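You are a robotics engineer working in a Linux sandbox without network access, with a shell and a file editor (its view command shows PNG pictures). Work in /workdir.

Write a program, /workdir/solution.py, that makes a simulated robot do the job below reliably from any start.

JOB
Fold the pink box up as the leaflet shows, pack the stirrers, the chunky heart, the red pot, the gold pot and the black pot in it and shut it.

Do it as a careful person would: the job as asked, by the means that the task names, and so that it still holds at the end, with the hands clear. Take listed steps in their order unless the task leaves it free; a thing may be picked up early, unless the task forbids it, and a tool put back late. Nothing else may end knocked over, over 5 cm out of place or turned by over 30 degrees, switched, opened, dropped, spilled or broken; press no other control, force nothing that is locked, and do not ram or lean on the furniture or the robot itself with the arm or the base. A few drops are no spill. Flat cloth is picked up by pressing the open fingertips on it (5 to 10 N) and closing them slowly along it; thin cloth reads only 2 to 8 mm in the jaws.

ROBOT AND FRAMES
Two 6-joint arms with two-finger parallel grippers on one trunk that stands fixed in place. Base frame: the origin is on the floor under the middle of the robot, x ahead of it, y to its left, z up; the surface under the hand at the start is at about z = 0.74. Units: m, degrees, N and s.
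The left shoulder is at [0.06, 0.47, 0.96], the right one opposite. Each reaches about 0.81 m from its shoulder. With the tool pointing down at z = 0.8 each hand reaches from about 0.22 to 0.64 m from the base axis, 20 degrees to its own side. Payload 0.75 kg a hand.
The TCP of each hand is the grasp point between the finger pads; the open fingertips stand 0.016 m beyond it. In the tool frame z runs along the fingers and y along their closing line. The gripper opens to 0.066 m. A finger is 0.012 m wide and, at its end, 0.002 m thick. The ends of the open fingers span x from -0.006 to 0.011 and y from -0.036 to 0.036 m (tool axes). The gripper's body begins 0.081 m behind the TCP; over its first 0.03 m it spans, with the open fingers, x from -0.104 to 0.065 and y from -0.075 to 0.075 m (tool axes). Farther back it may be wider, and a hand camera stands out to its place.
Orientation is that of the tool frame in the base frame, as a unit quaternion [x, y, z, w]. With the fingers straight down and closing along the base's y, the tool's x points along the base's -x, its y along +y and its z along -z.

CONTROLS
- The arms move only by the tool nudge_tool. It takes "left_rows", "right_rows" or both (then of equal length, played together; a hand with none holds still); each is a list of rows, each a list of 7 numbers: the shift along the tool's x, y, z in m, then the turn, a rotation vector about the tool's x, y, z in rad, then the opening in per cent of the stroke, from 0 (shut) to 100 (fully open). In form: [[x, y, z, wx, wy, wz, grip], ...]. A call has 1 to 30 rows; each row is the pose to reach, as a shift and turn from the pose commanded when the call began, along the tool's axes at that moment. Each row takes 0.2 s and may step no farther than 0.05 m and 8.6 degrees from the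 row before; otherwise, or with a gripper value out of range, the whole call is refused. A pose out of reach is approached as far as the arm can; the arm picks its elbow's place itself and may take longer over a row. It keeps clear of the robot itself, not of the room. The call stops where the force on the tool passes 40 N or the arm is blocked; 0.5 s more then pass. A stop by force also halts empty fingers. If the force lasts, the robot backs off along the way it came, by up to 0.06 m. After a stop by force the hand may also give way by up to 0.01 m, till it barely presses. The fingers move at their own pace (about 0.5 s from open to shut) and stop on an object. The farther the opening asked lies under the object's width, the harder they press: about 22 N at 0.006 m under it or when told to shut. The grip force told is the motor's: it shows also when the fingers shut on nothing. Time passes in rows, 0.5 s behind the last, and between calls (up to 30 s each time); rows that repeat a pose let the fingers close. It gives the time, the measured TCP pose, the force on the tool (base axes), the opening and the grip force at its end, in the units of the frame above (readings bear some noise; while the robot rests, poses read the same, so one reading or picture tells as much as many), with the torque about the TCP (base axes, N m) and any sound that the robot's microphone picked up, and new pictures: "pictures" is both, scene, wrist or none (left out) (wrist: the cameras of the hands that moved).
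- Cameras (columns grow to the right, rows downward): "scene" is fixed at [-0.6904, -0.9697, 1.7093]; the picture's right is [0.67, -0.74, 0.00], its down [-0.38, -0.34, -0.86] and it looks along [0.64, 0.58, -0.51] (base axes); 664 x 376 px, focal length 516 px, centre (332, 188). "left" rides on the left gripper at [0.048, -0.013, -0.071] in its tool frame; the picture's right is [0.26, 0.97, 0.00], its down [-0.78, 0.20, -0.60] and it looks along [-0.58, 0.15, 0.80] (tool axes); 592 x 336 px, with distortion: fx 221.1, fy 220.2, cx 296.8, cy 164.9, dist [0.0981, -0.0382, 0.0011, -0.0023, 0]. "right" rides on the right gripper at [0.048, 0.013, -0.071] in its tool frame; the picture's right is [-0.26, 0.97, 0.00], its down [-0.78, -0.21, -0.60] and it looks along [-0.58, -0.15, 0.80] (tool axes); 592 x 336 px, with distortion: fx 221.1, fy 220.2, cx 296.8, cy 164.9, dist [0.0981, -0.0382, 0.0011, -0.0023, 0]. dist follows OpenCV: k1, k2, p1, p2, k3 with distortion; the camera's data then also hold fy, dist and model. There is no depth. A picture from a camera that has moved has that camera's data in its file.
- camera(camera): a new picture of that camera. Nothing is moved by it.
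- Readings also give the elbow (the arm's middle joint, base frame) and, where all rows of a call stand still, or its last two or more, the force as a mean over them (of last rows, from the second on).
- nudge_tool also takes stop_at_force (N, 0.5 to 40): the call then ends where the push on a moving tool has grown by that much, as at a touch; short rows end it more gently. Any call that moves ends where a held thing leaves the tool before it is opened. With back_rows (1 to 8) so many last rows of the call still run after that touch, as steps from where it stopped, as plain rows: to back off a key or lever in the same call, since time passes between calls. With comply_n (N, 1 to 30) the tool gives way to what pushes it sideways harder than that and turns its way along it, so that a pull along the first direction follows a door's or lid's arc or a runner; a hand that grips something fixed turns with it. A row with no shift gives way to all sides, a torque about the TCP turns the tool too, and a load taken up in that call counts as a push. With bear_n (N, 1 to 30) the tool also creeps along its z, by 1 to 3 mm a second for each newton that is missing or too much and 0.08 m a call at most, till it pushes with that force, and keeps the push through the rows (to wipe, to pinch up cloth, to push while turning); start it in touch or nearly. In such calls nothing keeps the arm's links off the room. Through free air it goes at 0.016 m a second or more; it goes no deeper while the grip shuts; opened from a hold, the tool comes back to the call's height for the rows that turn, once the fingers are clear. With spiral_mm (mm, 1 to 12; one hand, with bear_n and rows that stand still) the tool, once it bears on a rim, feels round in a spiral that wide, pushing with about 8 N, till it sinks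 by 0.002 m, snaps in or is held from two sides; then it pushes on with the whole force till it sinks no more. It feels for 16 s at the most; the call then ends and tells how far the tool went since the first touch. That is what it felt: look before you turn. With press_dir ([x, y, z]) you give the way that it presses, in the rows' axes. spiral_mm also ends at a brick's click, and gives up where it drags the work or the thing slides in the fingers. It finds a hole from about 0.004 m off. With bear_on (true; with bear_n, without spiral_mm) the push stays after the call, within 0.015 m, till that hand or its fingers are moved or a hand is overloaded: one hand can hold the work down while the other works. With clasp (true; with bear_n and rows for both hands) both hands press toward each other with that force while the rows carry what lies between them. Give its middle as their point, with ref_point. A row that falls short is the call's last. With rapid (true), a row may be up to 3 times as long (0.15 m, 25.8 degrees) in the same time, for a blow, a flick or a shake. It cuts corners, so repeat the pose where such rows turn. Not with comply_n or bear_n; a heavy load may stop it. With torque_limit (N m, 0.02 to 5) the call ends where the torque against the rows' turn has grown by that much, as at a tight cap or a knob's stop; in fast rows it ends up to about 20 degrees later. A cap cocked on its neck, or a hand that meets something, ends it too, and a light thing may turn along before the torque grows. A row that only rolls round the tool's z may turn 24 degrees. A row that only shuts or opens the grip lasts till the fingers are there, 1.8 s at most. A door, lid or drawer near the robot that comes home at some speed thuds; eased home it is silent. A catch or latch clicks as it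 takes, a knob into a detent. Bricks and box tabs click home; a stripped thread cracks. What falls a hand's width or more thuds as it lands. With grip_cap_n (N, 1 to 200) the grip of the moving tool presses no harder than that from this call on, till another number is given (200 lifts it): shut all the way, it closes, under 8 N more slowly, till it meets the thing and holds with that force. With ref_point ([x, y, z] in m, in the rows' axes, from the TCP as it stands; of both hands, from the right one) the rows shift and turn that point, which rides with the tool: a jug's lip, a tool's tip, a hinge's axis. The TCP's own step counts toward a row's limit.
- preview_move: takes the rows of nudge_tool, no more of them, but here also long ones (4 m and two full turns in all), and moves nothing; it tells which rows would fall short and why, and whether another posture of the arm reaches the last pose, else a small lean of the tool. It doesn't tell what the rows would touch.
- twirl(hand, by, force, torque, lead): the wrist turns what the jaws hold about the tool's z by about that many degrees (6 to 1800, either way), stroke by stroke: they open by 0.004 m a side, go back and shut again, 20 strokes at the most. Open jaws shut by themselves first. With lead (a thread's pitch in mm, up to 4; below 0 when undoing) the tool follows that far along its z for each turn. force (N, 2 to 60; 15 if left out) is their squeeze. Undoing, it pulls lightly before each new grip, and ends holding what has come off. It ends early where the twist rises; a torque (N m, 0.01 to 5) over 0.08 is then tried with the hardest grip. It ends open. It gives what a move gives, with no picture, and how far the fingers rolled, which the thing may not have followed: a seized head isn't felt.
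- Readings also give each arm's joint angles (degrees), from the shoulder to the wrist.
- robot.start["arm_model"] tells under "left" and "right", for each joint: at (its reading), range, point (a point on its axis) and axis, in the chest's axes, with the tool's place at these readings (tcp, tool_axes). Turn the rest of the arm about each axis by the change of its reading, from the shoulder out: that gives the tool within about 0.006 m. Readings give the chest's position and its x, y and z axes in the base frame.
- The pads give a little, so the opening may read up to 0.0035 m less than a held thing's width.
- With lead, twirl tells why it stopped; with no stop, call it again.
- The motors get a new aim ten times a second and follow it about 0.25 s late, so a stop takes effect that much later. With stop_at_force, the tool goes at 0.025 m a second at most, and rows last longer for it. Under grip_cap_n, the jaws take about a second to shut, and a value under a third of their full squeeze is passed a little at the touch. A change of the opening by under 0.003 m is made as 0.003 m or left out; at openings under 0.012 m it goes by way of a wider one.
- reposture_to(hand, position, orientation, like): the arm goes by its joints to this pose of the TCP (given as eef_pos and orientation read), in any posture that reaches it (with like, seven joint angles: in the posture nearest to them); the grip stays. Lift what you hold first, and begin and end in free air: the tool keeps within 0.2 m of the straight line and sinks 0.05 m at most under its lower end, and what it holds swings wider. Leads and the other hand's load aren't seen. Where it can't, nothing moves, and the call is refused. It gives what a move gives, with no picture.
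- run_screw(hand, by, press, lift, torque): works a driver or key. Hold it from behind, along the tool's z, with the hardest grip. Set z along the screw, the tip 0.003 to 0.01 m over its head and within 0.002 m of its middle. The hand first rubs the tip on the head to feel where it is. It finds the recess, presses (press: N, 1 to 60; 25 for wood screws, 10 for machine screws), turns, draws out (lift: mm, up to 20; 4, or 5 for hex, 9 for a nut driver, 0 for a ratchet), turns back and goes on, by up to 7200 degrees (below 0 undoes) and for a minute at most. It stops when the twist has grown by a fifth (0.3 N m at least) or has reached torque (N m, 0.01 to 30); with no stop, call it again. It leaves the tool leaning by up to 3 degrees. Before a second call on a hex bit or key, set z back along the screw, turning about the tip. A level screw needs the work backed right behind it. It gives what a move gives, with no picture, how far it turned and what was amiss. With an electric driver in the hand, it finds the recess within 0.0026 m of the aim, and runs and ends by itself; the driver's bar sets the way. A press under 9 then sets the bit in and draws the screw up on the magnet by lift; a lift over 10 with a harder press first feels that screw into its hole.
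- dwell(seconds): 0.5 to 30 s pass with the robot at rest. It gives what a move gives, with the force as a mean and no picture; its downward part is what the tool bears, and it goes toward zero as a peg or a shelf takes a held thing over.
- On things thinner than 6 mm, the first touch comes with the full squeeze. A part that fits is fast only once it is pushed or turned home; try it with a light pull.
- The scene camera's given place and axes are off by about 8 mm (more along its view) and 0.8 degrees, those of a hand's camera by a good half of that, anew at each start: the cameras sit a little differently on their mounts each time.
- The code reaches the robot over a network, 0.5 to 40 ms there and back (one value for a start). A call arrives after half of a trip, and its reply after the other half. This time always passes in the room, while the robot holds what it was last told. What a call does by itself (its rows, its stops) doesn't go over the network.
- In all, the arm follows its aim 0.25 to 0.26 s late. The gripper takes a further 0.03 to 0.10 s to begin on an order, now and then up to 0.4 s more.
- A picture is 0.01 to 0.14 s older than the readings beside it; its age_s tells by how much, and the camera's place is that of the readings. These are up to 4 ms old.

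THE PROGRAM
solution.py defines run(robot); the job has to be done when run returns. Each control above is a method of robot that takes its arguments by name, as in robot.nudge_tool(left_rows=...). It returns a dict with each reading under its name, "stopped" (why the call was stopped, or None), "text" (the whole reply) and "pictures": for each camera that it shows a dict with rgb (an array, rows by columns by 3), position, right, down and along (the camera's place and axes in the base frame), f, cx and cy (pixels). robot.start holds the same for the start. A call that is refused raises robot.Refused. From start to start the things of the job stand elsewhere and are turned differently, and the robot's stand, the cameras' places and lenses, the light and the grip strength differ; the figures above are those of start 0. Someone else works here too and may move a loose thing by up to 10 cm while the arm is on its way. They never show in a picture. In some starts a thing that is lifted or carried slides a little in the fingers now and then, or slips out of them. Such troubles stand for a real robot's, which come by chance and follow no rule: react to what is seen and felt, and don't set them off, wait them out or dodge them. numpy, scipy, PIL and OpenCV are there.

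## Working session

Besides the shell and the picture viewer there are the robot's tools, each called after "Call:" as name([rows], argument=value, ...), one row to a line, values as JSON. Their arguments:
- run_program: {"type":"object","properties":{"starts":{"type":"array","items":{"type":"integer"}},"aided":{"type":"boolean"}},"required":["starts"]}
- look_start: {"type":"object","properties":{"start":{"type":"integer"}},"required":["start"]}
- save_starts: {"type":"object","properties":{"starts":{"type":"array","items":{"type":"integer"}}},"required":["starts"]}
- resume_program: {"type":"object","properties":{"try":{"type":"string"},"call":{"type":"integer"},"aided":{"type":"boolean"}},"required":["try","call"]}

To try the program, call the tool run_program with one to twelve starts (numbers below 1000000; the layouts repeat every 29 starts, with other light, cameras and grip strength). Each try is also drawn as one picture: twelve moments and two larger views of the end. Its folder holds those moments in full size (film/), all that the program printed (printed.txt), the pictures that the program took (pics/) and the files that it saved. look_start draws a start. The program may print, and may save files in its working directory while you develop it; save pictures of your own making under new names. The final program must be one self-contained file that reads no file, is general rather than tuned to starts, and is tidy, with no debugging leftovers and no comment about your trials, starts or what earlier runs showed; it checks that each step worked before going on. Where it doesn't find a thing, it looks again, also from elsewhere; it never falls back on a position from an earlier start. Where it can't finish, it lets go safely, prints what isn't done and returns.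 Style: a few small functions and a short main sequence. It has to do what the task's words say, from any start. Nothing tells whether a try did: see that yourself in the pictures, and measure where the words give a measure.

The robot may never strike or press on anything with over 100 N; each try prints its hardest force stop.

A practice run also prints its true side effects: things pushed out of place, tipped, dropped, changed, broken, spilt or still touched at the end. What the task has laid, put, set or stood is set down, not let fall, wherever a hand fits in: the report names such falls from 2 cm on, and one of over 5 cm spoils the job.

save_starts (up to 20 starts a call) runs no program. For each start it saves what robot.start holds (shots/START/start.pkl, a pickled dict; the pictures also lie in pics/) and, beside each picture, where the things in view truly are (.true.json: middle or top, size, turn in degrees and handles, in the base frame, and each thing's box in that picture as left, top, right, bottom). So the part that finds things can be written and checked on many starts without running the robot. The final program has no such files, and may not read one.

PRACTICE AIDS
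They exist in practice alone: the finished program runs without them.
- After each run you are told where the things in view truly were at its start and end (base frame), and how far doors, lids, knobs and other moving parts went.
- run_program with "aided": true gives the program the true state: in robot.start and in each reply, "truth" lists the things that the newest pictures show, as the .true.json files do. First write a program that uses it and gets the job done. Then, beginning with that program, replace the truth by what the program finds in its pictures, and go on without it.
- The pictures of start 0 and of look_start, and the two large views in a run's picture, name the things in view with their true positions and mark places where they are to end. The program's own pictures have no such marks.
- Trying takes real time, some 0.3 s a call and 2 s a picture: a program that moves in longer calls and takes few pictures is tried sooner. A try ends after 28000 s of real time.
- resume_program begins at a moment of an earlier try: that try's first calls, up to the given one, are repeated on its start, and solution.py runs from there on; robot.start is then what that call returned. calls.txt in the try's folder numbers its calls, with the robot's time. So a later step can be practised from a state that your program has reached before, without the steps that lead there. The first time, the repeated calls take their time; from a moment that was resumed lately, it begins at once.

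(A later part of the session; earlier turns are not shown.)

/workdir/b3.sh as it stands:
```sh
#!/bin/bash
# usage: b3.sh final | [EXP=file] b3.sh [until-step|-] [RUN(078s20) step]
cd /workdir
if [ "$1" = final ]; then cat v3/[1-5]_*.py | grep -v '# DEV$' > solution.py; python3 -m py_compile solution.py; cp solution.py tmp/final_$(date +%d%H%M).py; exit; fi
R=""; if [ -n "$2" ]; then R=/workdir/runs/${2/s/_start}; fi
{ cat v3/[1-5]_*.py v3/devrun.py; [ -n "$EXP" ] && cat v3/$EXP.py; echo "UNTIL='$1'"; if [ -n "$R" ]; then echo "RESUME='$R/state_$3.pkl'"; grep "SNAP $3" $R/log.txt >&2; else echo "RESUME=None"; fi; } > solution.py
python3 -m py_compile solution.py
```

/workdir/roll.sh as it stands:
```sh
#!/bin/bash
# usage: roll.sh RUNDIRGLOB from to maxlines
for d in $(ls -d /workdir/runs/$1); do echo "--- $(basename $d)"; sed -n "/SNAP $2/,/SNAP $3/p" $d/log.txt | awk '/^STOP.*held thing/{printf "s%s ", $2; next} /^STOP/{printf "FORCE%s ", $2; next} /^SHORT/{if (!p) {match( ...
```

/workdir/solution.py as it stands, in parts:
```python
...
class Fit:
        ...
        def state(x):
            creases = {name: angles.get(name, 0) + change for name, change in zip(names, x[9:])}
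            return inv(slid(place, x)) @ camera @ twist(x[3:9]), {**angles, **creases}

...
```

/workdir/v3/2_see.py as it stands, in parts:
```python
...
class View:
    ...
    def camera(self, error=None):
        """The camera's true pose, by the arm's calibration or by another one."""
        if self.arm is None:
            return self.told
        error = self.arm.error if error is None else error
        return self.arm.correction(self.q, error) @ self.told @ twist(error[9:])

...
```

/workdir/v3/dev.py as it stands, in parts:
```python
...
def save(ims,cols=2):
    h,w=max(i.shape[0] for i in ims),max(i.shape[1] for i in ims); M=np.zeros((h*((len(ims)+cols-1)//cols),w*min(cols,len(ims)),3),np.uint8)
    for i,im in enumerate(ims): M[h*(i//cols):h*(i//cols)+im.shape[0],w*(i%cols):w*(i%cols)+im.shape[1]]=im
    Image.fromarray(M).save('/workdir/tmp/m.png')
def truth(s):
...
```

```bash
cd /workdir && cat > tmp/seq.py <<'EOF'
"""Montage of the pictures of a run: seq.py RUNDIR first last [cols] [scale]"""
import sys,glob,cv2,numpy as np,os
num=lambda p:int(os.path.basename(p).split('_')[0])
ps=sorted((p for p in glob.glob('runs/'+sys.argv[1]+'/pics/*.png') if int(sys.argv[2])<=num(p)<=int(sys.argv[3])),key=num)
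k=int(sys.argv[4]) if len(sys.argv)>4 else 4; s=float(sys.argv[5]) if len(sys.argv)>5 else 0.6
tiles=[]
for p in ps:
    t=cv2.resize(cv2.imread(p),(int(592*s),int(336*s)),interpolation=cv2.INTER_AREA); cv2.putText(t,os.path.basename(p)[:-4],(4,18),0,0.6,(0,255,255),2); tiles.append(t)
while len(tiles)%k: tiles.append(tiles[0]*0)
cv2.imwrite('tmp/m.png',np.vstack([np.hstack(tiles[i:i+k]) for i in range(0,len(tiles),k)]))
EOF
python3 tmp/seq.py 085_start141 585 665 4 0.62; sed -n 535,600p runs/085_start141/calls.txt | tr '\n' ';'; cat v3/devrun.py; cat v3/dev.py
```

```text
535 1026.7 s nudge_tool;536 1026.7 s camera;537 1030.1 s nudge_tool;538 1031.2 s nudge_tool;539 1032.4 s nudge_tool;540 1033.3 s nudge_tool;541 1034.5 s nudge_tool;542 1037.4 s nudge_tool;543 1038.8 s nudge_tool;544 1040.1 s nudge_tool;545 1042.0 s nudge_tool;546 1051.5 s dwell;547 1052.9 s nudge_tool;548 1055.1 s nudge_tool;549 1056.2 s nudge_tool;550 1058.4 s nudge_tool;551 1058.4 s camera;552 1061.3 s nudge_tool;553 1062.5 s nudge_tool;554 1063.4 s nudge_tool;555 1064.3 s nudge_tool;556 1065.5 s nudge_tool;557 1067.4 s nudge_tool;558 1069.5 s nudge_tool;559 1072.0 s nudge_tool;560 1072.9 s nudge_tool;561 1082.5 s dwell;562 1083.9 s nudge_tool;563 1086.1 s nudge_tool;564 1087.2 s nudge_tool;565 1089.3 s nudge_tool;566 1089.4 s camera;567 1092.0 s nudge_tool;568 1092.0 s camera;569 1096.2 s nudge_tool;570 1097.3 s nudge_tool;571 1098.3 s nudge_tool;572 1099.2 s nudge_tool;573 1100.3 s nudge_tool;574 1102.1 s nudge_tool;575 1103.8 s nudge_tool;576 1104.8 s nudge_tool;577 1105.9 s nudge_tool;578 1107.0 s nudge_tool;579 1110.8 s nudge_tool;580 1110.8 s camera;581 1114.0 s nudge_tool;582 1114.0 s camera;583 1117.2 s nudge_tool;584 1117.2 s camera;585 1120.5 s nudge_tool;586 1120.5 s camera;587 1123.8 s nudge_tool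;588 1123.8 s camera;589 1127.1 s nudge_tool;590 1127.1 s camera;591 1129.1 s reposture_to;592 1129.8 s reposture_to;593 1130.7 s nudge_tool;594 1132.9 s nudge_tool;595 1133.8 s nudge_tool;596 1136.0 s nudge_tool;597 1136.1 s camera;598 1139.1 s nudge_tool;599 1139.1 s camera;600 1142.0 s nudge_tool;
# ---------------------------------------------------------------- DEV
import os, traceback, time, pickle
LOGF = []
def log(*a):
    LOGF.append(" ".join(str(x) for x in a))
np.set_printoptions(precision=4, suppress=True, linewidth=200)
TRUTH = {}
class Proxy:
    def __init__(s, robot, n=0):
        s.robot, s.n, s.start, s.Refused, s.last, s.hist, s.short = robot, n, robot.start, robot.Refused, robot.start, [], 0
    def __getattr__(s, name):
        def f(**kw):
            s.n += 1
            r = s.last = getattr(s.robot, name)(**kw)
            TRUTH.update({x["name"].replace("pink box ", ""): x for x in r.get("truth") or []})
            if r.get("stopped"): log("STOP", s.n, r["stopped"][:90])
            if "out of reach" in r["text"]:
                s.short += 1; log("SHORT", s.n, [l[:150] for l in r["text"].split("\n") if "out of reach" in l])
            if r.get("heard"): log("HEARD", s.n, r["heard"])
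            s.hist.append((s.n, name, {k: v for k, v in r.items() if k != "pictures"}))
            return r
        return f
def short(n): return "".join(w[0] for w in n.split()).upper()
LAST = {}
def changes():
    out = []
    for k, x in sorted(TRUTH.items()):
        if "now" in x and abs(x["now"] - LAST.get(k, 0)) > 2.5:
            LAST[k] = x["now"]; out.append(f"{short(k)}={x['now']:.0f}")
    return " ".join(out)
def planar(T): return np.array([T[0, 3], T[1, 3], np.arctan2(T[1, 0], T[0, 0]) % (2 * np.pi)])
def tru(rig, tag="", minor=False):
    b = TRUTH.get("pink box")
    log(f"[{rig.robot.n}]", tag, changes(), f"t{b['tilt']}" if b and b["tilt"] else "")
MIDS = {"pink box": (0, 0), "right side": (122.2, 0), "left side": (-122.2, 0), "front wall": (0, -112), "back wall": (0, 112), "lid": (0, 219), "inner wall": (0, -169), "wall top": (0, -141),
        "right front ear": (122.9, -113), "left front ear": (-122.9, -113), "right back ear": (122.9, 113), "left back ear": (-122.9, 113)}
def true_box(rig):
    t = {x["name"].replace("pink box ", ""): x for x in rig.robot.last.get("truth") or []}
    b = t.get("pink box") or TRUTH.get("pink box")
    if b is None: return None
    ks = [k for k in MIDS if k in t and abs(t[k]["centre"][2] - 0.7412) < 0.002]
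    if len(ks) < 3 or "lid" not in ks: return flat(*b["centre"][:2], np.radians(b["yaw"]))
    A = np.array([MIDS[k] for k in ks]) / 1e3; B = np.array([t[k]["centre"][:2] for k in ks])
    a, bb = (A - A.mean(0)) @ [1, 1j], (B - B.mean(0)) @ [1, 1j]
    yaw = np.angle((bb * a.conj()).sum())
    return flat(*(B.mean(0) - rz(yaw)[:2, :2] @ A.mean(0)), yaw)
SHOTS = []
def keep(rig, v, tag, **more):
    SHOTS.append(dict(tag=tag, n=rig.robot.n, pic=v.pic, cam=v.camera(), truth=dict(TRUTH), box=true_box(rig), tools=[(a.tool(), a.gap) for a in rig.arms], hand=v.arm.hand if v.arm else "scene", **more))
def note(box, view, fit, guesses):
    rig = box.rig
    keep(rig, view, "box", place=box.place, angles=dict(box.angles), guesses=guesses)
    T = true_box(rig)
    e = "" if T is None else ((planar(fit.place) - planar(T)) * [1e3, 1e3, 57.3]).round().astype(int)
    bad = " ".join(f"{short(k)}:{a:.0f}/{TRUTH[k]['now']:.0f}" if k in TRUTH else f"{short(k)}:{a:.0f}" for k, a in fit.angles.items() if guesses and k in guesses[0] or k in TRUTH and abs(a - TRUTH[k]["now"]) > 6)
    changes()
    log(f"[{rig.robot.n}] #{len(SHOTS) - 1}{view.arm.hand[0] if view.arm else 's'} {fit.share:.2f}", (planar(fit.place) * [1e3, 1e3, 57.3]).round().astype(int), e, bad)
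def noted(rig, view, thing, seen):
    keep(rig, view, "thing " + thing.name)
    out = []
    for t, (sc, T) in seen.items():
        x = TRUTH.get(t.name)
        if t is thing or sc > 0.66 and x and np.linalg.norm(T[:2, 3] - x["centre"][:2]) > 0.02:
            e = "" if x is None else (((T[:2, 3] - x["centre"][:2]) * 1e3).round().astype(int), x["tilt"])
            out.append(f"{t.name[:4]} {sc:.2f} {(T[:2, 3] * 1e3).round().astype(int)} {e}".replace("array", ""))
    log(f"[{rig.robot.n}] #{len(SHOTS) - 1}", *out)
def snapshot(rig, box, name):
    robot, rig.robot = rig.robot, None
    pickle.dump((robot.n, rig, box, TRUTH), open(f"state_{name}.pkl", "wb"))
    rig.robot = robot
    log("== SNAP", name, robot.n)
def run(robot):
    import sys, types
    mod = sys.modules.setdefault(Arm.__module__, types.ModuleType(Arm.__module__))
    for k, v in list(globals().items()):
        if isinstance(v, type): setattr(mod, k, v)
    t0 = time.time()
    robot = Proxy(robot)
    try:
        names = [s.__name__ for s in STEPS]
        if RESUME:
            robot.n, rig, box, t = pickle.load(open(RESUME, "rb"))
            TRUTH.update(t); changes()
            rig.robot = robot
            for a in rig.arms: a.note(robot.start)
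            rig.regain(rig.arms)
            first = names.index(RESUME.split("state_")[1][:-4])
        else:
            rig, first = Rig(robot), 0
            box = Box(rig, calibrate(rig))
        for step in STEPS[first:]:
            snapshot(rig, box, step.__name__)
            if step.__name__ == UNTIL: break
            carry_out(step, rig, box)
        print("ended")
    except Exception:
        log(traceback.format_exc()[-900:]); print(traceback.format_exc()[-70:])
    log("real", round(time.time() - t0), "cpu", round(time.process_time()))
    open("log.txt", "w").write("\n".join(LOGF) + "\n")
    pickle.dump(robot.hist, open("hist.pkl", "wb")); pickle.dump(SHOTS, open("shots.pkl", "wb"))
def st(rig, frame, tag):
    l, r = rig.arms
    if "wall top" not in TRUTH: return
    T = {k: TRUTH[k]["now"] for k in ("front wall", "wall top", "inner wall", "left side", "right side")}
    log(f"[{rig.robot.n}]", tag, " ".join(f"{short(k)}{v:.0f}" for k, v in T.items()), "t", TRUTH["pink box"]["tilt"], "L", (l.tip(frame) * 1e3).round(), round(l.gap * 1e3, 1), l.squeeze, "R", (r.tip(frame) * 1e3).round(1), r.force[2])

def end(rig, box): pass
STEPS.append(end)

def sl(rig, frame):
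    r = rig.right
    T = {k: TRUTH[k]["now"] for k in ("back wall", "lid", "lid flap") if k in TRUTH}
    log(f"[{rig.robot.n}]", " ".join(f"{short(k)}{v:.0f}" for k, v in T.items()), "t", TRUTH["pink box"]["tilt"], "R", (r.tip(frame, -STROKE / 2) * 1e3).round(), r.force.round())
import json,glob,sys,os,time,pickle
from PIL import Image
def load(names):
    for f in names.split(): exec(compile(open(f'/workdir/v3/{f}.py').read(),f,'exec'),globals())
load('1_arms 2_see 3_fold 4_pack 5_shut')
np.set_printoptions(precision=4,suppress=True,linewidth=200)
log=print
def shots(run): return pickle.load(open(glob.glob(f'/workdir/runs/{run}_start*/shots.pkl')[0],'rb'))
def angles_of(s): return {k:v['now'] for k,v in s['truth'].items() if 'now' in v}
log=print; tru=note=noted=lambda *a,**k:None
class FakeArm:
    def __init__(s,shot):
        tool,s.gap=shot['tools'][shot['hand']=='right']; s.mount=inv(tool)@shot['cam']; s.error=np.zeros(15); s.q=None; s.balance=shot.get("balance",np.ones(3))
def view_of(s):
    v=View(s['pic'],None if s['hand']=='scene' else FakeArm(s)); v.camera=lambda: s['cam']; return v
def draw(v,T,angles,fit=None,k=1.5):
    Ts=frames(angles); o,p,al,ac=visible_edges(Ts,T[:3,3],1/v.pic['f']); P=placed(Ts[o],p); ok=v.shows(T,P)
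    im=cv2.resize(v.pic['rgb'],None,fx=k,fy=k,interpolation=cv2.INTER_CUBIC)
    for a in v.pixels(T,P[ok]): cv2.circle(im,tuple(((a+.5)*k-.5).round().astype(int)),1,(0,0,255),-1)
    if fit:
        for a,c in zip(fit.match.found,fit.close): cv2.circle(im,tuple(((a+.5)*k-.5).round().astype(int)),1,(0,255,0) if c else (255,255,0),-1)
    return im[::-1,::-1] if v.arm else im
def save(ims,cols=2):
    h,w=max(i.shape[0] for i in ims),max(i.shape[1] for i in ims); M=np.zeros((h*((len(ims)+cols-1)//cols),w*min(cols,len(ims)),3),np.uint8)
    for i,im in enumerate(ims): M[h*(i//cols):h*(i//cols)+im.shape[0],w*(i%cols):w*(i%cols)+im.shape[1]]=im
    Image.fromarray(M).save('/workdir/tmp/m.png')
def truth(s):
    allt={}
    for c in ['scene','left','right']:
        for t in json.load(open(f'/workdir/shots/{s}/pics/000_{c}.true.json'))['things']: allt[t['name']]=t
    return allt
def truebox(s):
    t=truth(s); b=t['pink box']
    a=np.array(t['pink box right side']['centre'])-np.array(t['pink box left side']['centre']) if 'pink box left side' in t and 'pink box right side' in t else None
    return flat(*b['centre'][:2],np.arctan2(a[1],a[0]) if a is not None else np.radians(b['yaw']))
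def start(s): return pickle.load(open(f'/workdir/shots/{s}/start.pkl','rb'))
def planar(T): return np.array([T[0, 3], T[1, 3], np.arctan2(T[1, 0], T[0, 0]) % (2 * np.pi)])
def err(A,B): return ((planar(A)-planar(B))*[1e3,1e3,57.3]).round().astype(int)
def balls(hand,T,gap=0.0):
    b=[(0.004,s*(gap/2+0.002+0.2*d),0.016-d,0.005+0.22*d) for s in(-1,1) for d in np.arange(0,0.09,0.015)]
    b+=[(0,y,-0.1,0.022) for y in np.linspace(-0.055,0.055,6)]+[(x,y,-0.1,0.024) for x in(-0.04,-0.08) for y in (-0.012,0.012)]+[(0.05,0,-0.085,0.025)]
    b+=[(0,0,z,0.035) for z in(-0.13,-0.16,-0.2)]
    b=np.array(b); P=np.c_[apply(T,b[:,:3]),b[:,3]]
    q=ik(hand,T)
    if q is None: return None
    e=SHOULDER[hand]+rz(SIGN[hand]*q[0])@ry(q[1]+UPPER_LEAN)[:,2]*UPPER; w=T[:3,3]-HAND*T[:3,2]
    return np.r_[P,[[*(w+(e-w)*t),0.035] for t in np.linspace(0,1,10)]]
def clear(TL,TR,gl=0.0,gr=0.0):
    a,b=balls('left',TL,gl),balls('right',TR,gr)
    if a is None or b is None: return np.nan
    return round(1e3*(np.linalg.norm(a[:,None,:3]-b[None,:,:3],axis=2)-a[:,None,3]-b[None,:,3]).min())
def Q(hand,T):
    q=ik(hand,T); return None if q is None else np.degrees(q).round()
def hist(run): return pickle.load(open(glob.glob(f'/workdir/runs/{run}_start*/hist.pkl')[0],'rb'))
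def state(run,name):
    sys.modules['<run_path>']=sys.modules['__main__']
    return pickle.load(open(glob.glob(f'/workdir/runs/{run}_start*/state_{name}.pkl')[0],'rb'))
def trace(run,name,a,b,hand,names=(),off=0):
    n,rig,box,_=state(run,name); arm=rig.arms[hand=='right']
    for k,c,r in hist(run):
        if a<=k<=b and hand+'_orientation' in r:
            arm.note(r); t={x['name'].replace('pink box ',''):x for x in r.get('truth') or []}; B=t.get('pink box')
            print(k,c[:5],(arm.tip(box.place,off*arm.gap/2)*1e3).round(1),round(arm.gap*1e3,1),arm.squeeze,arm.force,B and (round(B['centre'][0]*1e3),round(B['centre'][1]*1e3),B['yaw'],B['tilt']),[round(t[x]['now']) for x in names if x in t])
def hist(run):
    run=str(run); return pickle.load(open(glob.glob(f'/workdir/runs/{run.replace("s","_start") if "s" in run else run+"_start*"}/hist.pkl')[0],'rb'))
def rdir(run): return glob.glob(f'/workdir/runs/{run.replace("s","_start") if "s" in run else run+"_start*"}')[0]
def shots(run): return pickle.load(open(rdir(run)+'/shots.pkl','rb'))
def state(run,name):
    sys.modules['<run_path>']=sys.modules['__main__']
    return pickle.load(open(rdir(run)+f'/state_{name}.pkl','rb'))
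```

View /workdir/tmp/m.png

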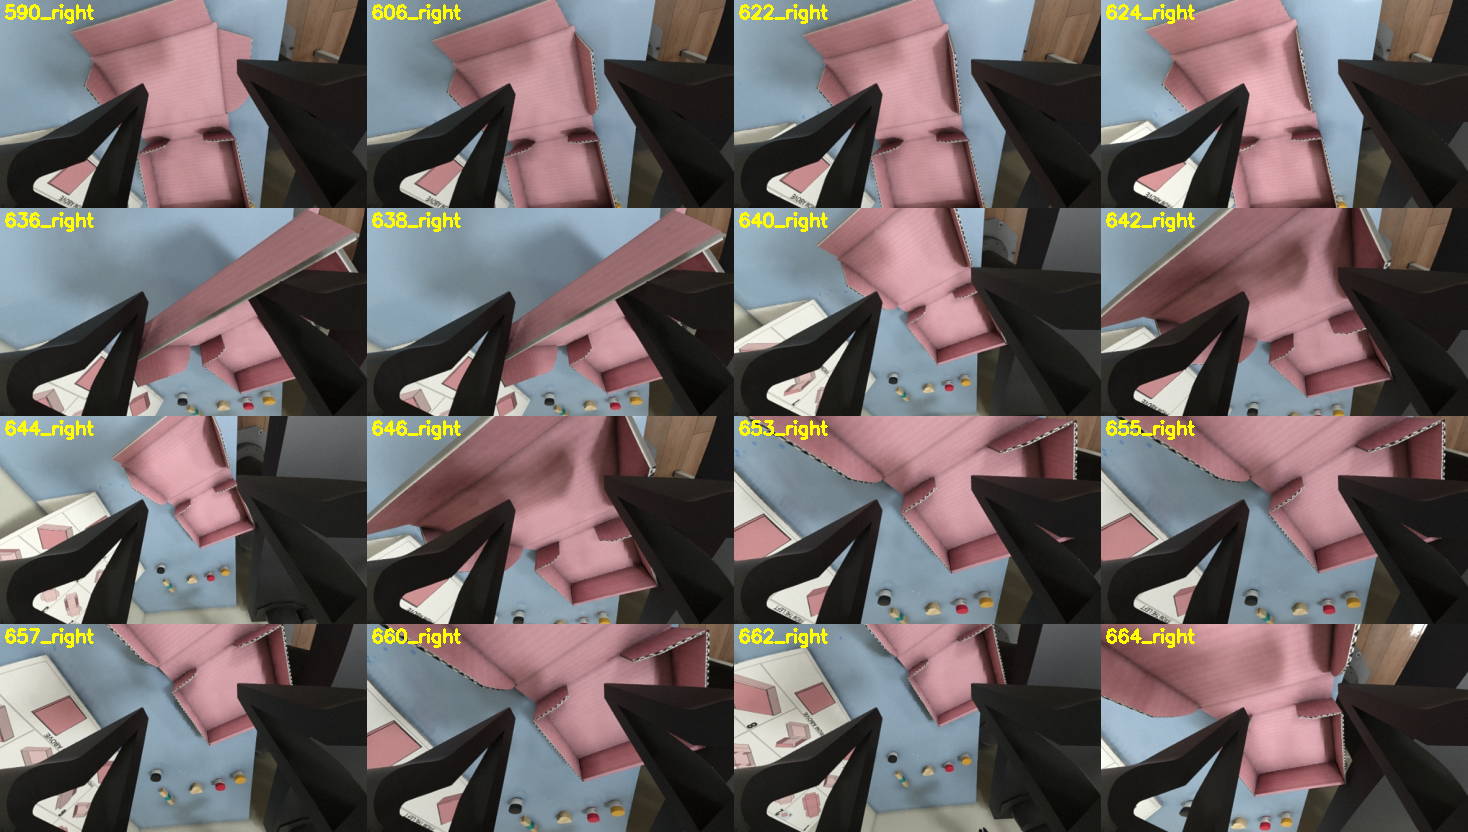

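```bash
cd /workdir && cp solution.py tmp/final_ok_085.py && rm -rf tmp/v3_085 && cp -r v3 tmp/v3_085
./roll.sh '082_start9[1-4]' raise_back pack_things 40; ./b3.sh pack_things
```

```text
--- 082_start91
== SNAP raise_back 352
[354] #29r 0.79 [384 -78 181] [5 -4 -1] BW:0/-0 LF:-1/-0
[356] #30r 0.83 [385 -78 181] [6 -5 -1] LF:0/-0
[361] seat floor 4.5 gap 51.0/52.6 0.2 
[368] stroke 44 5.8 LF=51 
[373] #31r 0.82 [384 -73 181] [5 -5 -1] LF:27/27
[379] #32r 0.79 [383 -71 181] [6 -5 -1] 
[382] BW0 L-0 LF27 t 0 R [1 330 5] [7 -3 -8]
[384] BW0 L11 LF28 t 0 R [2 272 76] [6 -1 -7]
[386] BW90 L11 LF27 t 0 R [-1 58 199] [-8 -9 -2]
[394] #33r 0.81 [383 -71 181] [6 -5 -1] BW:38/38 LF:26/27
== SNAP crease_lid 394
[396] #34r 0.83 [383 -69 181] [6 -3 -1] T:0 BW:37/38
[404] #35r 0.72 [384 -76 181] [6 11 -1] T:1 BW:37/37
[406] #36r 0.83 [384 -75 181] [6 12 -1] LLW:0/0
[411] seat floor 3.4 gap 53.4/51.8 9.2 t36
[415] stroke 28 0.0 LLW=10 t36
[420] #37r 0.81 [384 -75 180] [5 12 -1] LLW:11/10
[425] seat floor 3.4 gap 53.4/51.1 8.2 t36
[432] stroke 44 3.5 LLW=63 t36
[437] #38r 0.80 [384 -75 180] [6 12 -1] LLW:35/34
[442] seat floor 3.4 gap 57.6/58.0 0.7 t36
[447] over 130 0.0 LLW=140 t36
[452] #39r 0.79 [382 -75 180] [5 12 -1] LLW:83/83
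[457] seat floor 2.9 gap 43.8/45.0 0.6 t35
[462] over 152 0.1 LLW=158 t35
[467] #40r 0.80 [381 -76 179] [6 11 -2] LLW:96/96
[469] #41r 0.76 [381 -76 180] [6 11 -1] T:1 BW:36/35
[477] #42r 0.75 [403 -77 180] [6 11 -1] T:1 BW:36/36
[479] #43r 0.84 [402 -77 180] [5 11 -1] RLW:-0/0
[484] seat floor 3.2 gap 49.2/51.8 0.0 t35
[491] stroke 44 6.7 RLW=52 t35
[496] #44r 0.81 [405 -76 180] [5 10 -1] RLW:28/27
[501] seat floor 3.1 gap 46.2/46.9 0.1 t35
FORCE503 FORCE506 FORCE509 FORCE512 FORCE515 [518] stroke 44 4.8 RLW=70 t35
[523] #45r 0.80 [410 -73 181] [5 10 -1] RLW:40/39
[528] seat floor 3.0 gap 56.4/58.0 0.1 t35
[533] over 135 0.1 RLW=140 t35
[538] #46r 0.83 [413 -72 181] [5 10 -1] RLW:84/83
[543] seat floor 3.1 gap 44.7/44.6 0.0 t35
--- 082_start92
== SNAP raise_back 318
[320] #27r 0.83 [385 -79 181] [-5 -3 0] BW:0/-0 LF:1/-0
[322] #28r 0.83 [386 -77 180] [-4 -1 0] LF:-0/-0
[327] seat floor 3.2 gap 51.0/52.6 0.1 
[334] stroke 44 3.2 LF=54 
[339] #29r 0.83 [386 -77 181] [-5 -2 0] LF:28/29
[345] #30r 0.83 [386 -75 180] [-3 -2 -1] 
[348] BW0 L-0 LF29 t 0 R [1 330 6] [7 -2 -8]
[350] BW0 L11 LF29 t 0 R [1 273 76] [6 -1 -8]
[352] BW90 L11 LF29 t 0 R [-1 59 200] [-7 -9 -2]
[360] #31r 0.82 [385 -77 180] [-4 -5 -1] BW:38/38 LF:28/28
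== SNAP crease_lid 360
[362] #32r 0.82 [385 -73 180] [-4 -1 -1] T:0 BW:38/38
[370] #33r 0.75 [388 -80 180] [-4 14 -1] T:1 BW:37/37
[372] #34r 0.83 [389 -81 180] [-3 13 -1] LLW:-1/0
[377] seat floor 1.9 gap 52.2/51.8 3.5 t36
[382] stroke 36 0.1 LLW=13 t36
[387] #35r 0.82 [390 -80 179] [-4 13 -1] LLW:12/13
[392] seat floor 0.8 gap 52.8/50.9 9.7 t36
[399] stroke 44 4.9 LLW=69 t36
[404] #36r 0.82 [392 -81 179] [-3 12 0] LLW:39/38
[409] seat floor 1.0 gap 57.3/58.0 3.5 LLW=42 t35
[414] over 134 0.0 LLW=149 t35
[419] #37r 0.82 [392 -80 179] [-3 14 0] LLW:89/89
[421] #38r 0.74 [392 -79 179] [-3 15 0] T:1 BW:35/35
[429] #39r 0.75 [407 -82 180] [-3 12 0] T:1 BW:35/35
[431] #40r 0.86 [406 -82 180] [-4 12 0] RLW:1/0
[436] seat floor 1.3 gap 51.0/51.8 0.1 t35
[440] stroke 28 0.1 RLW=10 t35
[445] #41r 0.83 [409 -81 180] [-4 12 0] RLW:11/10
[450] seat floor 1.0 gap 50.4/51.1 3.4 t35
[457] stroke 44 6.4 RLW=64 t35
[462] #42r 0.86 [411 -80 180] [-3 11 0] RLW:36/36
[467] seat floor 1.3 gap 55.5/58.0 0.0 t35
[472] over 131 0.0 RLW=136 t35
[477] #43r 0.86 [413 -79 180] [-4 11 0] RLW:82/81
[482] seat floor 1.2 gap 44.1/46.2 0.1 t35
[487] over 152 0.1 RLW=159 t35
[492] #44r 0.84 [416 -77 180] [-5 12 -1] RLW:97/96
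[494] #45r 0.83 [415 -77 180] [-6 12 -1] LF:28/28
--- 082_start93
== SNAP raise_back 353
[355] #32r 0.80 [387 -80 180] [2 -4 0] BW:-0/-0 LF:-1/0
[357] #33r 0.77 [387 -78 179] [2 -2 0] LF:-0/0
[362] seat floor 6.8 gap 49.6/52.6 0.0 
[367] stroke 36 0.0 LF=15 
[372] #34r 0.79 [386 -74 180] [1 -2 0] LF:14/15
[377] seat floor 4.7 gap 50.8/51.2 0.1 
[379] stroke 12 0.1 
[384] #35r 0.78 [387 -64 180] [1 -3 0] LF:16/16
[389] seat floor 5.4 gap 49.5/50.9 0.1 
[396] stroke 44 6.3 LF=68 
[401] #36r 0.79 [387 -60 180] [1 -2 0] LF:37/37
[407] #37r 0.73 [389 -60 180] [3 -3 0] 
[410] BW0 L-0 LF37 t 0 R [-0 331 6] [7 -3 -7]
[412] BW0 L11 LF38 t 0 R [2 273 76] [0 -1 -8]
[414] BW90 L10 LF37 t 0 R [-1 59 201] [-9 -10 -2]
[422] #38r 0.81 [387 -61 180] [1 -5 0] BW:36/37 LF:35/36
== SNAP crease_lid 422
[424] #39r 0.78 [390 -58 179] [4 -2 -1] T:0 BW:36/37
[432] #40r 0.71 [387 -78 181] [3 12 0] T:1 BW:36/36
[434] #41r 0.77 [388 -77 180] [4 13 -1] LLW:-0/0
[439] seat floor 4.2 gap 52.4/51.8 9.5 t36
[443] stroke 28 0.0 LLW=9 t36
[448] #42r 0.78 [386 -77 180] [2 13 0] LLW:8/9
[453] seat floor 4.1 gap 54.8/51.4 8.1 t36
[460] stroke 44 4.0 LLW=63 t36
[465] #43r 0.75 [387 -76 180] [3 14 0] LLW:35/34
[470] seat floor 4.4 gap 56.5/58.0 4.8 LLW=37 t36
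[475] over 130 0.0 LLW=137 t36
[480] #44r 0.79 [386 -76 179] [4 13 -1] LLW:81/81
[485] seat floor 3.8 gap 45.4/46.9 1.8 t35
[490] over 152 0.0 LLW=159 t35
[495] #45r 0.78 [385 -76 179] [4 13 -1] LLW:95/95
[497] #46r 0.71 [384 -75 179] [3 14 -1] T:1 BW:35/35
[505] #47r 0.71 [404 -82 180] [4 11 0] T:1 BW:35/35
[507] #48r 0.75 [404 -83 180] [4 10 0] RLW:-1/0
[512] seat floor 4.7 gap 50.7/51.8 0.1 t35
[516] stroke 28 0.1 RLW=7 t35
[521] #49r 0.77 [407 -80 180] [4 12 0] RLW:7/7
[526] seat floor 4.4 gap 50.4/51.5 0.0 t35
--- 082_start94
== SNAP raise_back 361
[363] #32r 0.79 [386 -75 180] [-4 2 0] BW:0/-0 LF:-0/0
[365] #33r 0.80 [386 -75 180] [-4 2 0] LF:0/0
[370] seat floor 4.9 gap 52.6/52.6 0.1 
[377] stroke 44 3.2 LF=51 
[382] #34r 0.76 [386 -72 181] [-5 2 0] LF:27/26
[388] #35r 0.76 [386 -71 181] [-5 2 1] 
[391] BW0 L-0 LF26 t 0 R [1 331 6] [7 -2 -7]
[393] BW0 L11 LF27 t 0 R [1 272 76] [8 -2 -8]
[395] BW90 L10 LF27 t 0 R [-1 58 200] [-9 -8 -3]
[404] #36r 0.79 [386 -71 180] [-5 3 0] BW:38/38 LF:26/26
== SNAP crease_lid 404
[406] #37r 0.79 [387 -70 181] [-4 4 0] T:0 BW:37/38
[414] #38r 0.74 [387 -76 181] [-3 18 1] T:1 BW:37/37
[416] #39r 0.80 [387 -75 181] [-3 19 1] LLW:1/0
[421] seat floor 4.2 gap 50.4/51.8 3.0 t37
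[425] stroke 28 0.0 LLW=6 t37
[430] #40r 0.79 [385 -75 180] [-3 19 0] LLW:6/6
[435] seat floor 3.1 gap 53.6/51.5 8.4 t36
[442] stroke 44 3.9 LLW=54 t36
[447] #41r 0.81 [381 -74 179] [-2 19 0] LLW:29/28
[452] seat floor 3.7 gap 46.1/46.4 4.9 LLW=31 t36
[454] stroke 12 0.1 LLW=75 t36
[459] #42r 0.79 [377 -74 179] [-2 18 1] LLW:38/37
[464] seat floor 3.1 gap 58.3/58.0 2.8 t35
[469] over 133 0.1 LLW=143 t35
[474] #43r 0.81 [377 -74 178] [-2 17 0] LLW:86/85
[479] seat floor 2.7 gap 42.5/43.1 1.8 t35
[484] over 152 0.0 LLW=157 t35
[489] #44r 0.80 [377 -74 178] [-2 17 0] LLW:95/94
[491] #45r 0.71 [375 -75 178] [-4 16 0] T:1 BW:35/34
[499] #46r 0.73 [404 -78 180] [-3 17 0] T:1 BW:34/35
[501] #47r 0.83 [403 -77 180] [-4 18 0] RLW:-0/0
[506] seat floor 2.6 gap 50.8/51.8 0.1 t35
[510] stroke 28 0.1 RLW=9 t35
[515] #48r 0.82 [403 -77 180] [-5 18 0] RLW:9/9
[520] seat floor 2.4 gap 49.3/51.3 0.0 t34
[527] stroke 44 4.5 RLW=60 t34
[532] #49r 0.82 [404 -77 180] [-5 17 0] RLW:33/33
[537] seat floor 2.6 gap 44.6/44.9 0.1 t34
```

Call:
run_program(starts=[141], aided=true)

```text
start 141: the program ran to its end; ended at 1084 s after 544 calls; force stops 0; side effects: none; picture: runs/086_start141/film.png
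truly, at the start (base frame, m): pink box middle [0.377, -0.043, 0.741], turned -170.0 degrees; stirrers middle [0.579, 0.313, 0.748], turned -80.0 degrees; pink box inside top [0.378, -0.045, 0.743], turned -170.0 degrees; chunky heart middle [0.443, 0.277, 0.749], turned -122.0 degrees; red pot middle [0.353, 0.252, 0.755], turned -69.0 degrees; gold pot middle [0.283, 0.216, 0.755], turned -89.0 degrees; black pot middle [0.57, 0.146, 0.755], turned -161.0 degrees; pink box right front ear middle [0.237, 0.046, 0.741], turned to -0.0 degrees (shut 90.0, open 0.0); pink box right side middle [0.257, -0.065, 0.741], turned to 0.0 degrees (shut 90.0, open 0.0); pink box front wall middle [0.357, 0.067, 0.741], turned to -0.0 degrees (shut 90.0, open 0.0); pink box wall top middle [0.352, 0.096, 0.741], turned to -0.0 degrees (shut 90.0, open 0.0); pink box inner wall middle [0.347, 0.124, 0.741], turned to -0.0 degrees (shut 90.0, open 0.0); pink box right back ear middle [0.277, -0.175, 0.741], turned to 0.0 degrees (shut 90.0, open 0.0); pink box back wall middle [0.397, -0.154, 0.741], turned to -0.0 degrees (shut 90.0, open 0.0); pink box left front ear middle [0.477, 0.089, 0.741], turned to -0.0 degrees (shut 90.0, open 0.0); pink box left side middle [0.498, -0.021, 0.741], turned to 0.0 degrees (shut 90.0, open 0.0)
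truly, at the end (base frame, m): pink box middle [0.375, -0.066, 0.741], turned 180.0 degrees; stirrers middle [0.579, 0.313, 0.748], turned -80.0 degrees; pink box inside top [0.375, -0.067, 0.743], turned 180.0 degrees; chunky heart middle [0.443, 0.277, 0.749], turned -122.0 degrees; red pot middle [0.353, 0.252, 0.755], turned -69.0 degrees; gold pot middle [0.283, 0.216, 0.755], turned -89.0 degrees; black pot middle [0.57, 0.146, 0.755], turned -161.0 degrees; pink box lid flap middle [0.374, -0.328, 0.883], turned to 58.9 degrees (shut 90.0, open 0.0); pink box right lid wing middle [0.282, -0.253, 0.835], turned to 89.5 degrees (shut 90.0, open 0.0); pink box lid middle [0.374, -0.262, 0.817], turned to -1.2 degrees (shut 90.0, open 0.0); pink box left lid wing middle [0.464, -0.254, 0.835], turned to 95.0 degrees (shut 90.0, open 0.0); pink box right back ear middle [0.306, -0.15, 0.767], turned to 86.3 degrees (shut 90.0, open 0.0); pink box back wall middle [0.374, -0.173, 0.756], turned to 35.2 degrees (shut 90.0, open 0.0); pink box left back ear middle [0.443, -0.152, 0.767], turned to 84.9 degrees (shut 90.0, open 0.0); pink box right side middle [0.278, -0.065, 0.767], turned to 89.4 degrees (shut 90.0, open 0.0); pink box wall top middle [0.375, 0.018, 0.792], turned to 91.6 degrees (shut 90.0, open 0.0)
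truly, parts that move: pink box right front ear turns from 90 (shut) to 0 (open) degrees: -0 at the start, -0.2 to 147.9 on the way, 89.6 at the end; pink box right side turns from 90 (shut) to 0 (open) degrees: 0 at the start, 0 to 122.4 on the way, 89.4 at the end; pink box front wall turns from 90 (shut) to 0 (open) degrees: -0 at the start, -2.9 to 90.6 on the way, 89.4 at the end; pink box wall top turns from 90 (shut) to 0 (open) degrees: -0 at the start, -0.1 to 92.2 on the way, 91.6 at the end; pink box inner wall turns from 90 (shut) to 0 (open) degrees: -0 at the start, -1.1 to 109.8 on the way, 87.6 at the end; pink box right back ear turns from 90 (shut) to 0 (open) degrees: 0 at the start, 0 to 148.1 on the way, 86.3 at the end; pink box back wall turns from 90 (shut) to 0 (open) degrees: -0 at the start, -1.3 to 90.5 on the way, 35.2 at the end; pink box left front ear turns from 90 (shut) to 0 (open) degrees: -0 at the start, -25.3 to 147.3 on the way, 89.6 at the end
ended
```

```bash
cd /workdir && cat > solution.py <<'EOF'
def run(robot):
    s = robot.start
    print({k: s[k] for k in ("right_eef_pos", "right_finger_gap", "right_gripper_force", "right_contact_force", "stopped") if k in s})
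    r = robot.camera(camera="scene")
    r2 = robot.camera(camera="right")
    T = {x["name"]: x for q in (r, r2) for x in q["truth"]}
    print([(k[9:], x.get("now"), x.get("tilt"), x["centre"]) for k, x in T.items() if k in ("pink box", "pink box lid", "pink box lid flap", "pink box back wall")])
EOF
```

```text
(no output)
```

Call:
resume_program(try="085_start141", call=573, aided=true)

```text
start 141: the program ran to its end; ended at 1100 s after 2 calls; force stops 0; side effects: kit box lid is still touched; picture: runs/087_start141/film.png
truly, at the start (base frame, m): pink box middle [0.377, -0.043, 0.741], turned -170.0 degrees; stirrers middle [0.579, 0.313, 0.748], turned -80.0 degrees; pink box inside top [0.378, -0.045, 0.743], turned -170.0 degrees; chunky heart middle [0.443, 0.277, 0.749], turned -122.0 degrees; red pot middle [0.353, 0.252, 0.755], turned -69.0 degrees; gold pot middle [0.283, 0.216, 0.755], turned -89.0 degrees; black pot middle [0.57, 0.146, 0.755], turned -161.0 degrees; pink box right front ear middle [0.237, 0.046, 0.741], turned to -0.0 degrees (shut 90.0, open 0.0); pink box right side middle [0.257, -0.065, 0.741], turned to 0.0 degrees (shut 90.0, open 0.0); pink box front wall middle [0.357, 0.067, 0.741], turned to -0.0 degrees (shut 90.0, open 0.0); pink box wall top middle [0.352, 0.096, 0.741], turned to -0.0 degrees (shut 90.0, open 0.0); pink box inner wall middle [0.347, 0.124, 0.741], turned to -0.0 degrees (shut 90.0, open 0.0); pink box right back ear middle [0.277, -0.175, 0.741], turned to 0.0 degrees (shut 90.0, open 0.0); pink box back wall middle [0.397, -0.154, 0.741], turned to -0.0 degrees (shut 90.0, open 0.0); pink box left front ear middle [0.477, 0.089, 0.741], turned to -0.0 degrees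 (shut 90.0, open 0.0); pink box left side middle [0.498, -0.021, 0.741], turned to 0.0 degrees (shut 90.0, open 0.0)
truly, at the end (base frame, m): pink box middle [0.413, -0.082, 0.79], turned -178.0 degrees; stirrers middle [0.579, 0.313, 0.748], turned -80.0 degrees; chunky heart middle [0.443, 0.277, 0.749], turned -122.0 degrees; red pot middle [0.353, 0.252, 0.755], turned -69.0 degrees; gold pot middle [0.283, 0.216, 0.755], turned -89.0 degrees; black pot middle [0.57, 0.146, 0.755], turned -161.0 degrees; pink box lid flap middle [0.426, -0.385, 0.754], turned to 35.3 degrees (shut 90.0, open 0.0); pink box lid middle [0.422, -0.287, 0.741], turned to -0.1 degrees (shut 90.0, open 0.0); pink box left lid wing middle [0.514, -0.286, 0.761], turned to 89.9 degrees (shut 90.0, open 0.0); pink box right lid wing middle [0.331, -0.294, 0.761], turned to 92.3 degrees (shut 90.0, open 0.0); pink box back wall middle [0.417, -0.18, 0.741], turned to 33.8 degrees (shut 90.0, open 0.0); pink box left back ear middle [0.485, -0.165, 0.763], turned to 84.5 degrees (shut 90.0, open 0.0); pink box right back ear middle [0.349, -0.17, 0.764], turned to 86.4 degrees (shut 90.0, open 0.0); pink box left side middle [0.511, -0.092, 0.811], turned to 89.3 degrees (shut 90.0, open 0.0); pink box right side middle [0.317, -0.1, 0.811], turned to 89.3 degrees (shut 90.0, open 0.0); pink box front wall middle [0.411, -0.024, 0.859], turned to 89.4 degrees (shut 90.0, open 0.0)
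truly, parts that move: pink box right front ear turns from 90 (shut) to 0 (open) degrees: -0 at the start, -0.4 to 147.8 on the way, 89.6 at the end; pink box right side turns from 90 (shut) to 0 (open) degrees: 0 at the start, 0 to 132 on the way, 89.3 at the end; pink box front wall turns from 90 (shut) to 0 (open) degrees: -0 at the start, -2 to 93.5 on the way, 89.4 at the end; pink box wall top turns from 90 (shut) to 0 (open) degrees: -0 at the start, -0.1 to 91.4 on the way, 91.1 at the end; pink box inner wall turns from 90 (shut) to 0 (open) degrees: -0 at the start, -0.6 to 109.9 on the way, 88.1 at the end; pink box right back ear turns from 90 (shut) to 0 (open) degrees: 0 at the start, 0 to 148.1 on the way, 86.4 at the end; pink box back wall turns from 90 (shut) to 0 (open) degrees: -0 at the start, -1.9 to 90.5 on the way, 33.8 at the end; pink box left front ear turns from 90 (shut) to 0 (open) degrees: -0 at the start, -15.5 to 146 on the way, 89.6 at the end
{'right_eef_pos': [0.4297, -0.3829, 0.7585], 'right_finger_gap': 0.046, 'right_gripper_force': 0.0, 'right_contact_force': [-3.5, -2.2, 21.6], 'stopped': None}
[('', None, 34, [0.413, -0.082, 0.79]), ('lid flap', 35.3, None, [0.426, -0.385, 0.754]), ('lid', -0.1, None, [0.422, -0.287, 0.741]), ('back wall', 33.8, None, [0.417, -0.18, 0.741])]
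```

Call:
resume_program(try="085_start141", call=578, aided=true)

```text
start 141: the program ran to its end; ended at 1107 s after 2 calls; force stops 0; side effects: kit box flap is still touched; picture: runs/088_start141/film.png
truly, at the start (base frame, m): pink box middle [0.377, -0.043, 0.741], turned -170.0 degrees; stirrers middle [0.579, 0.313, 0.748], turned -80.0 degrees; pink box inside top [0.378, -0.045, 0.743], turned -170.0 degrees; chunky heart middle [0.443, 0.277, 0.749], turned -122.0 degrees; red pot middle [0.353, 0.252, 0.755], turned -69.0 degrees; gold pot middle [0.283, 0.216, 0.755], turned -89.0 degrees; black pot middle [0.57, 0.146, 0.755], turned -161.0 degrees; pink box right front ear middle [0.237, 0.046, 0.741], turned to -0.0 degrees (shut 90.0, open 0.0); pink box right side middle [0.257, -0.065, 0.741], turned to 0.0 degrees (shut 90.0, open 0.0); pink box front wall middle [0.357, 0.067, 0.741], turned to -0.0 degrees (shut 90.0, open 0.0); pink box wall top middle [0.352, 0.096, 0.741], turned to -0.0 degrees (shut 90.0, open 0.0); pink box inner wall middle [0.347, 0.124, 0.741], turned to -0.0 degrees (shut 90.0, open 0.0); pink box right back ear middle [0.277, -0.175, 0.741], turned to 0.0 degrees (shut 90.0, open 0.0); pink box back wall middle [0.397, -0.154, 0.741], turned to -0.0 degrees (shut 90.0, open 0.0); pink box left front ear middle [0.477, 0.089, 0.741], turned to -0.0 degrees (shut 90.0, open 0.0); pink box left side middle [0.498, -0.021, 0.741], turned to 0.0 degrees (shut 90.0, open 0.0)
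truly, at the end (base frame, m): pink box middle [0.413, -0.068, 0.76], turned -178.0 degrees; stirrers middle [0.579, 0.313, 0.748], turned -80.0 degrees; pink box inside top [0.413, -0.07, 0.761], turned -178.0 degrees; chunky heart middle [0.443, 0.277, 0.749], turned -122.0 degrees; red pot middle [0.353, 0.252, 0.755], turned -69.0 degrees; gold pot middle [0.283, 0.216, 0.755], turned -89.0 degrees; black pot middle [0.57, 0.146, 0.755], turned -161.0 degrees; pink box lid flap middle [0.426, -0.365, 0.83], turned to 40.9 degrees (shut 90.0, open 0.0); pink box lid middle [0.422, -0.277, 0.786], turned to -1.5 degrees (shut 90.0, open 0.0); pink box left lid wing middle [0.514, -0.27, 0.806], turned to 89.9 degrees (shut 90.0, open 0.0); pink box right lid wing middle [0.331, -0.278, 0.806], turned to 92.3 degrees (shut 90.0, open 0.0); pink box back wall middle [0.418, -0.176, 0.75], turned to 32.9 degrees (shut 90.0, open 0.0); pink box left back ear middle [0.485, -0.154, 0.767], turned to 84.5 degrees (shut 90.0, open 0.0); pink box right back ear middle [0.349, -0.159, 0.767], turned to 86.4 degrees (shut 90.0, open 0.0); pink box left side middle [0.51, -0.069, 0.785], turned to 89.3 degrees (shut 90.0, open 0.0); pink box right side middle [0.317, -0.077, 0.785], turned to 89.3 degrees (shut 90.0, open 0.0)
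truly, parts that move: pink box right front ear turns from 90 (shut) to 0 (open) degrees: -0 at the start, -0 to -0 on the way, -0 at the end; pink box right side turns from 90 (shut) to 0 (open) degrees: 0 at the start, 0 to 89.3 on the way, 89.3 at the end; pink box front wall turns from 90 (shut) to 0 (open) degrees: -0 at the start, -0 to 89.4 on the way, 89.4 at the end; pink box wall top turns from 90 (shut) to 0 (open) degrees: -0 at the start, -0 to 90.9 on the way, 90.9 at the end; pink box inner wall turns from 90 (shut) to 0 (open) degrees: -0 at the start, -0 to -0 on the way, -0 at the end; pink box right back ear turns from 90 (shut) to 0 (open) degrees: 0 at the start, 0 to 86.4 on the way, 86.4 at the end; pink box back wall turns from 90 (shut) to 0 (open) degrees: -0 at the start, -0 to 33.8 on the way, 32.9 at the end; pink box left front ear turns from 90 (shut) to 0 (open) degrees: -0 at the start, -0 to -0 on the way, -0 at the end
{'right_eef_pos': [0.4317, -0.3788, 0.8382], 'right_finger_gap': 0.042, 'right_gripper_force': 0.0, 'right_contact_force': [-0.2, 1.3, -5.8], 'stopped': None}
[('', None, 13, [0.413, -0.068, 0.761]), ('lid flap', 41.0, None, [0.426, -0.365, 0.831]), ('lid', -1.4, None, [0.422, -0.277, 0.786]), ('back wall', 33.2, None, [0.418, -0.176, 0.75])]
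```

```bash
cd /workdir && cp tmp/final_ok_085.py solution.py && python3 tmp/seq.py 085_start141 664 730 5 0.5; sed -n 600,680p runs/085_start141/calls.txt | awk '{printf "%s:%s ", $1, substr($4,1,3)}'; grep -n "DEV" v3/3_fold.py v3/2_see.py | cut -c1-170
```

```text
600:nud 601:cam 602:nud 603:cam 604:nud 605:cam 606:nud 607:cam 608:nud 609:nud 610:rep 611:nud 612:rep 613:nud 614:nud 615:nud 616:nud 617:cam 618:nud 619:cam 620:nud 621:cam 622:nud 623:cam 624:nud 625:cam 626:nud 627:cam 628:nud 629:nud 630:rep 631:nud 632:rep 633:nud 634:nud 635:nud 636:nud 637:cam 638:nud 639:cam 640:nud 641:cam 642:nud 643:cam 644:nud 645:cam 646:nud 647:cam 648:nud 649:nud 650:rep 651:nud 652:rep 653:nud 654:nud 655:nud 656:nud 657:cam 658:nud 659:cam 660:nud 661:cam 662:nud 663:cam 664:nud 665:cam 666:nud 667:cam 668:nud 669:nud 670:rep 671:nud 672:rep 673:nud 674:nud 675:nud 676:rep 677:rep 678:nud 679:nud 680:nud v3/3_fold.py:53:        tru(rig, f"   seat floor {self.floor * 1e3:.1f} gap {arm.gap * 1e3:.1f}/{(span + self.inside) * 1e3:.1f} {arm.squeeze}")  # DEV
v3/3_fold.py:68:        tru(rig, f"   stroke {lean} {arm.squeeze}")  # DEV
v3/3_fold.py:92:        tru(self.rig, f"   over {top:.0f} {self.arm.squeeze}")  # DEV
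v3/3_fold.py:224:    tru(rig, "   front held")  # DEV
v3/3_fold.py:264:        tru(rig, f"   roll {steps[-1][:2]} {(arm.tip(frame, -arm.gap / 2)[1:] * 1e3 + [86.5, 0]).round()} {arm.gap} {arm.squeeze} {arm.force}")  # DEV
v3/3_fold.py:283:        tru(rig, f"   pinched {arm.gap} {arm.tip(frame)}")  # DEV
v3/3_fold.py:311:        st(rig, frame, "loose")  # DEV
v3/3_fold.py:314:        st(rig, frame, "pressed")  # DEV
v3/3_fold.py:320:            st(rig, frame, "open")  # DEV
v3/3_fold.py:324:                st(rig, frame, "free")  # DEV
v3/3_fold.py:374:    sl(rig, frame)  # DEV
v3/3_fold.py:376:    sl(rig, frame)  # DEV
v3/3_fold.py:378:    sl(rig, frame)  # DEV
v3/2_see.py:376:        log("sight", hand, fingers[arm].count, round(fit.share, 2), round(worst, 2))  # DEV
v3/2_see.py:422:            note(self, view, fit, guesses)  # DEV
```

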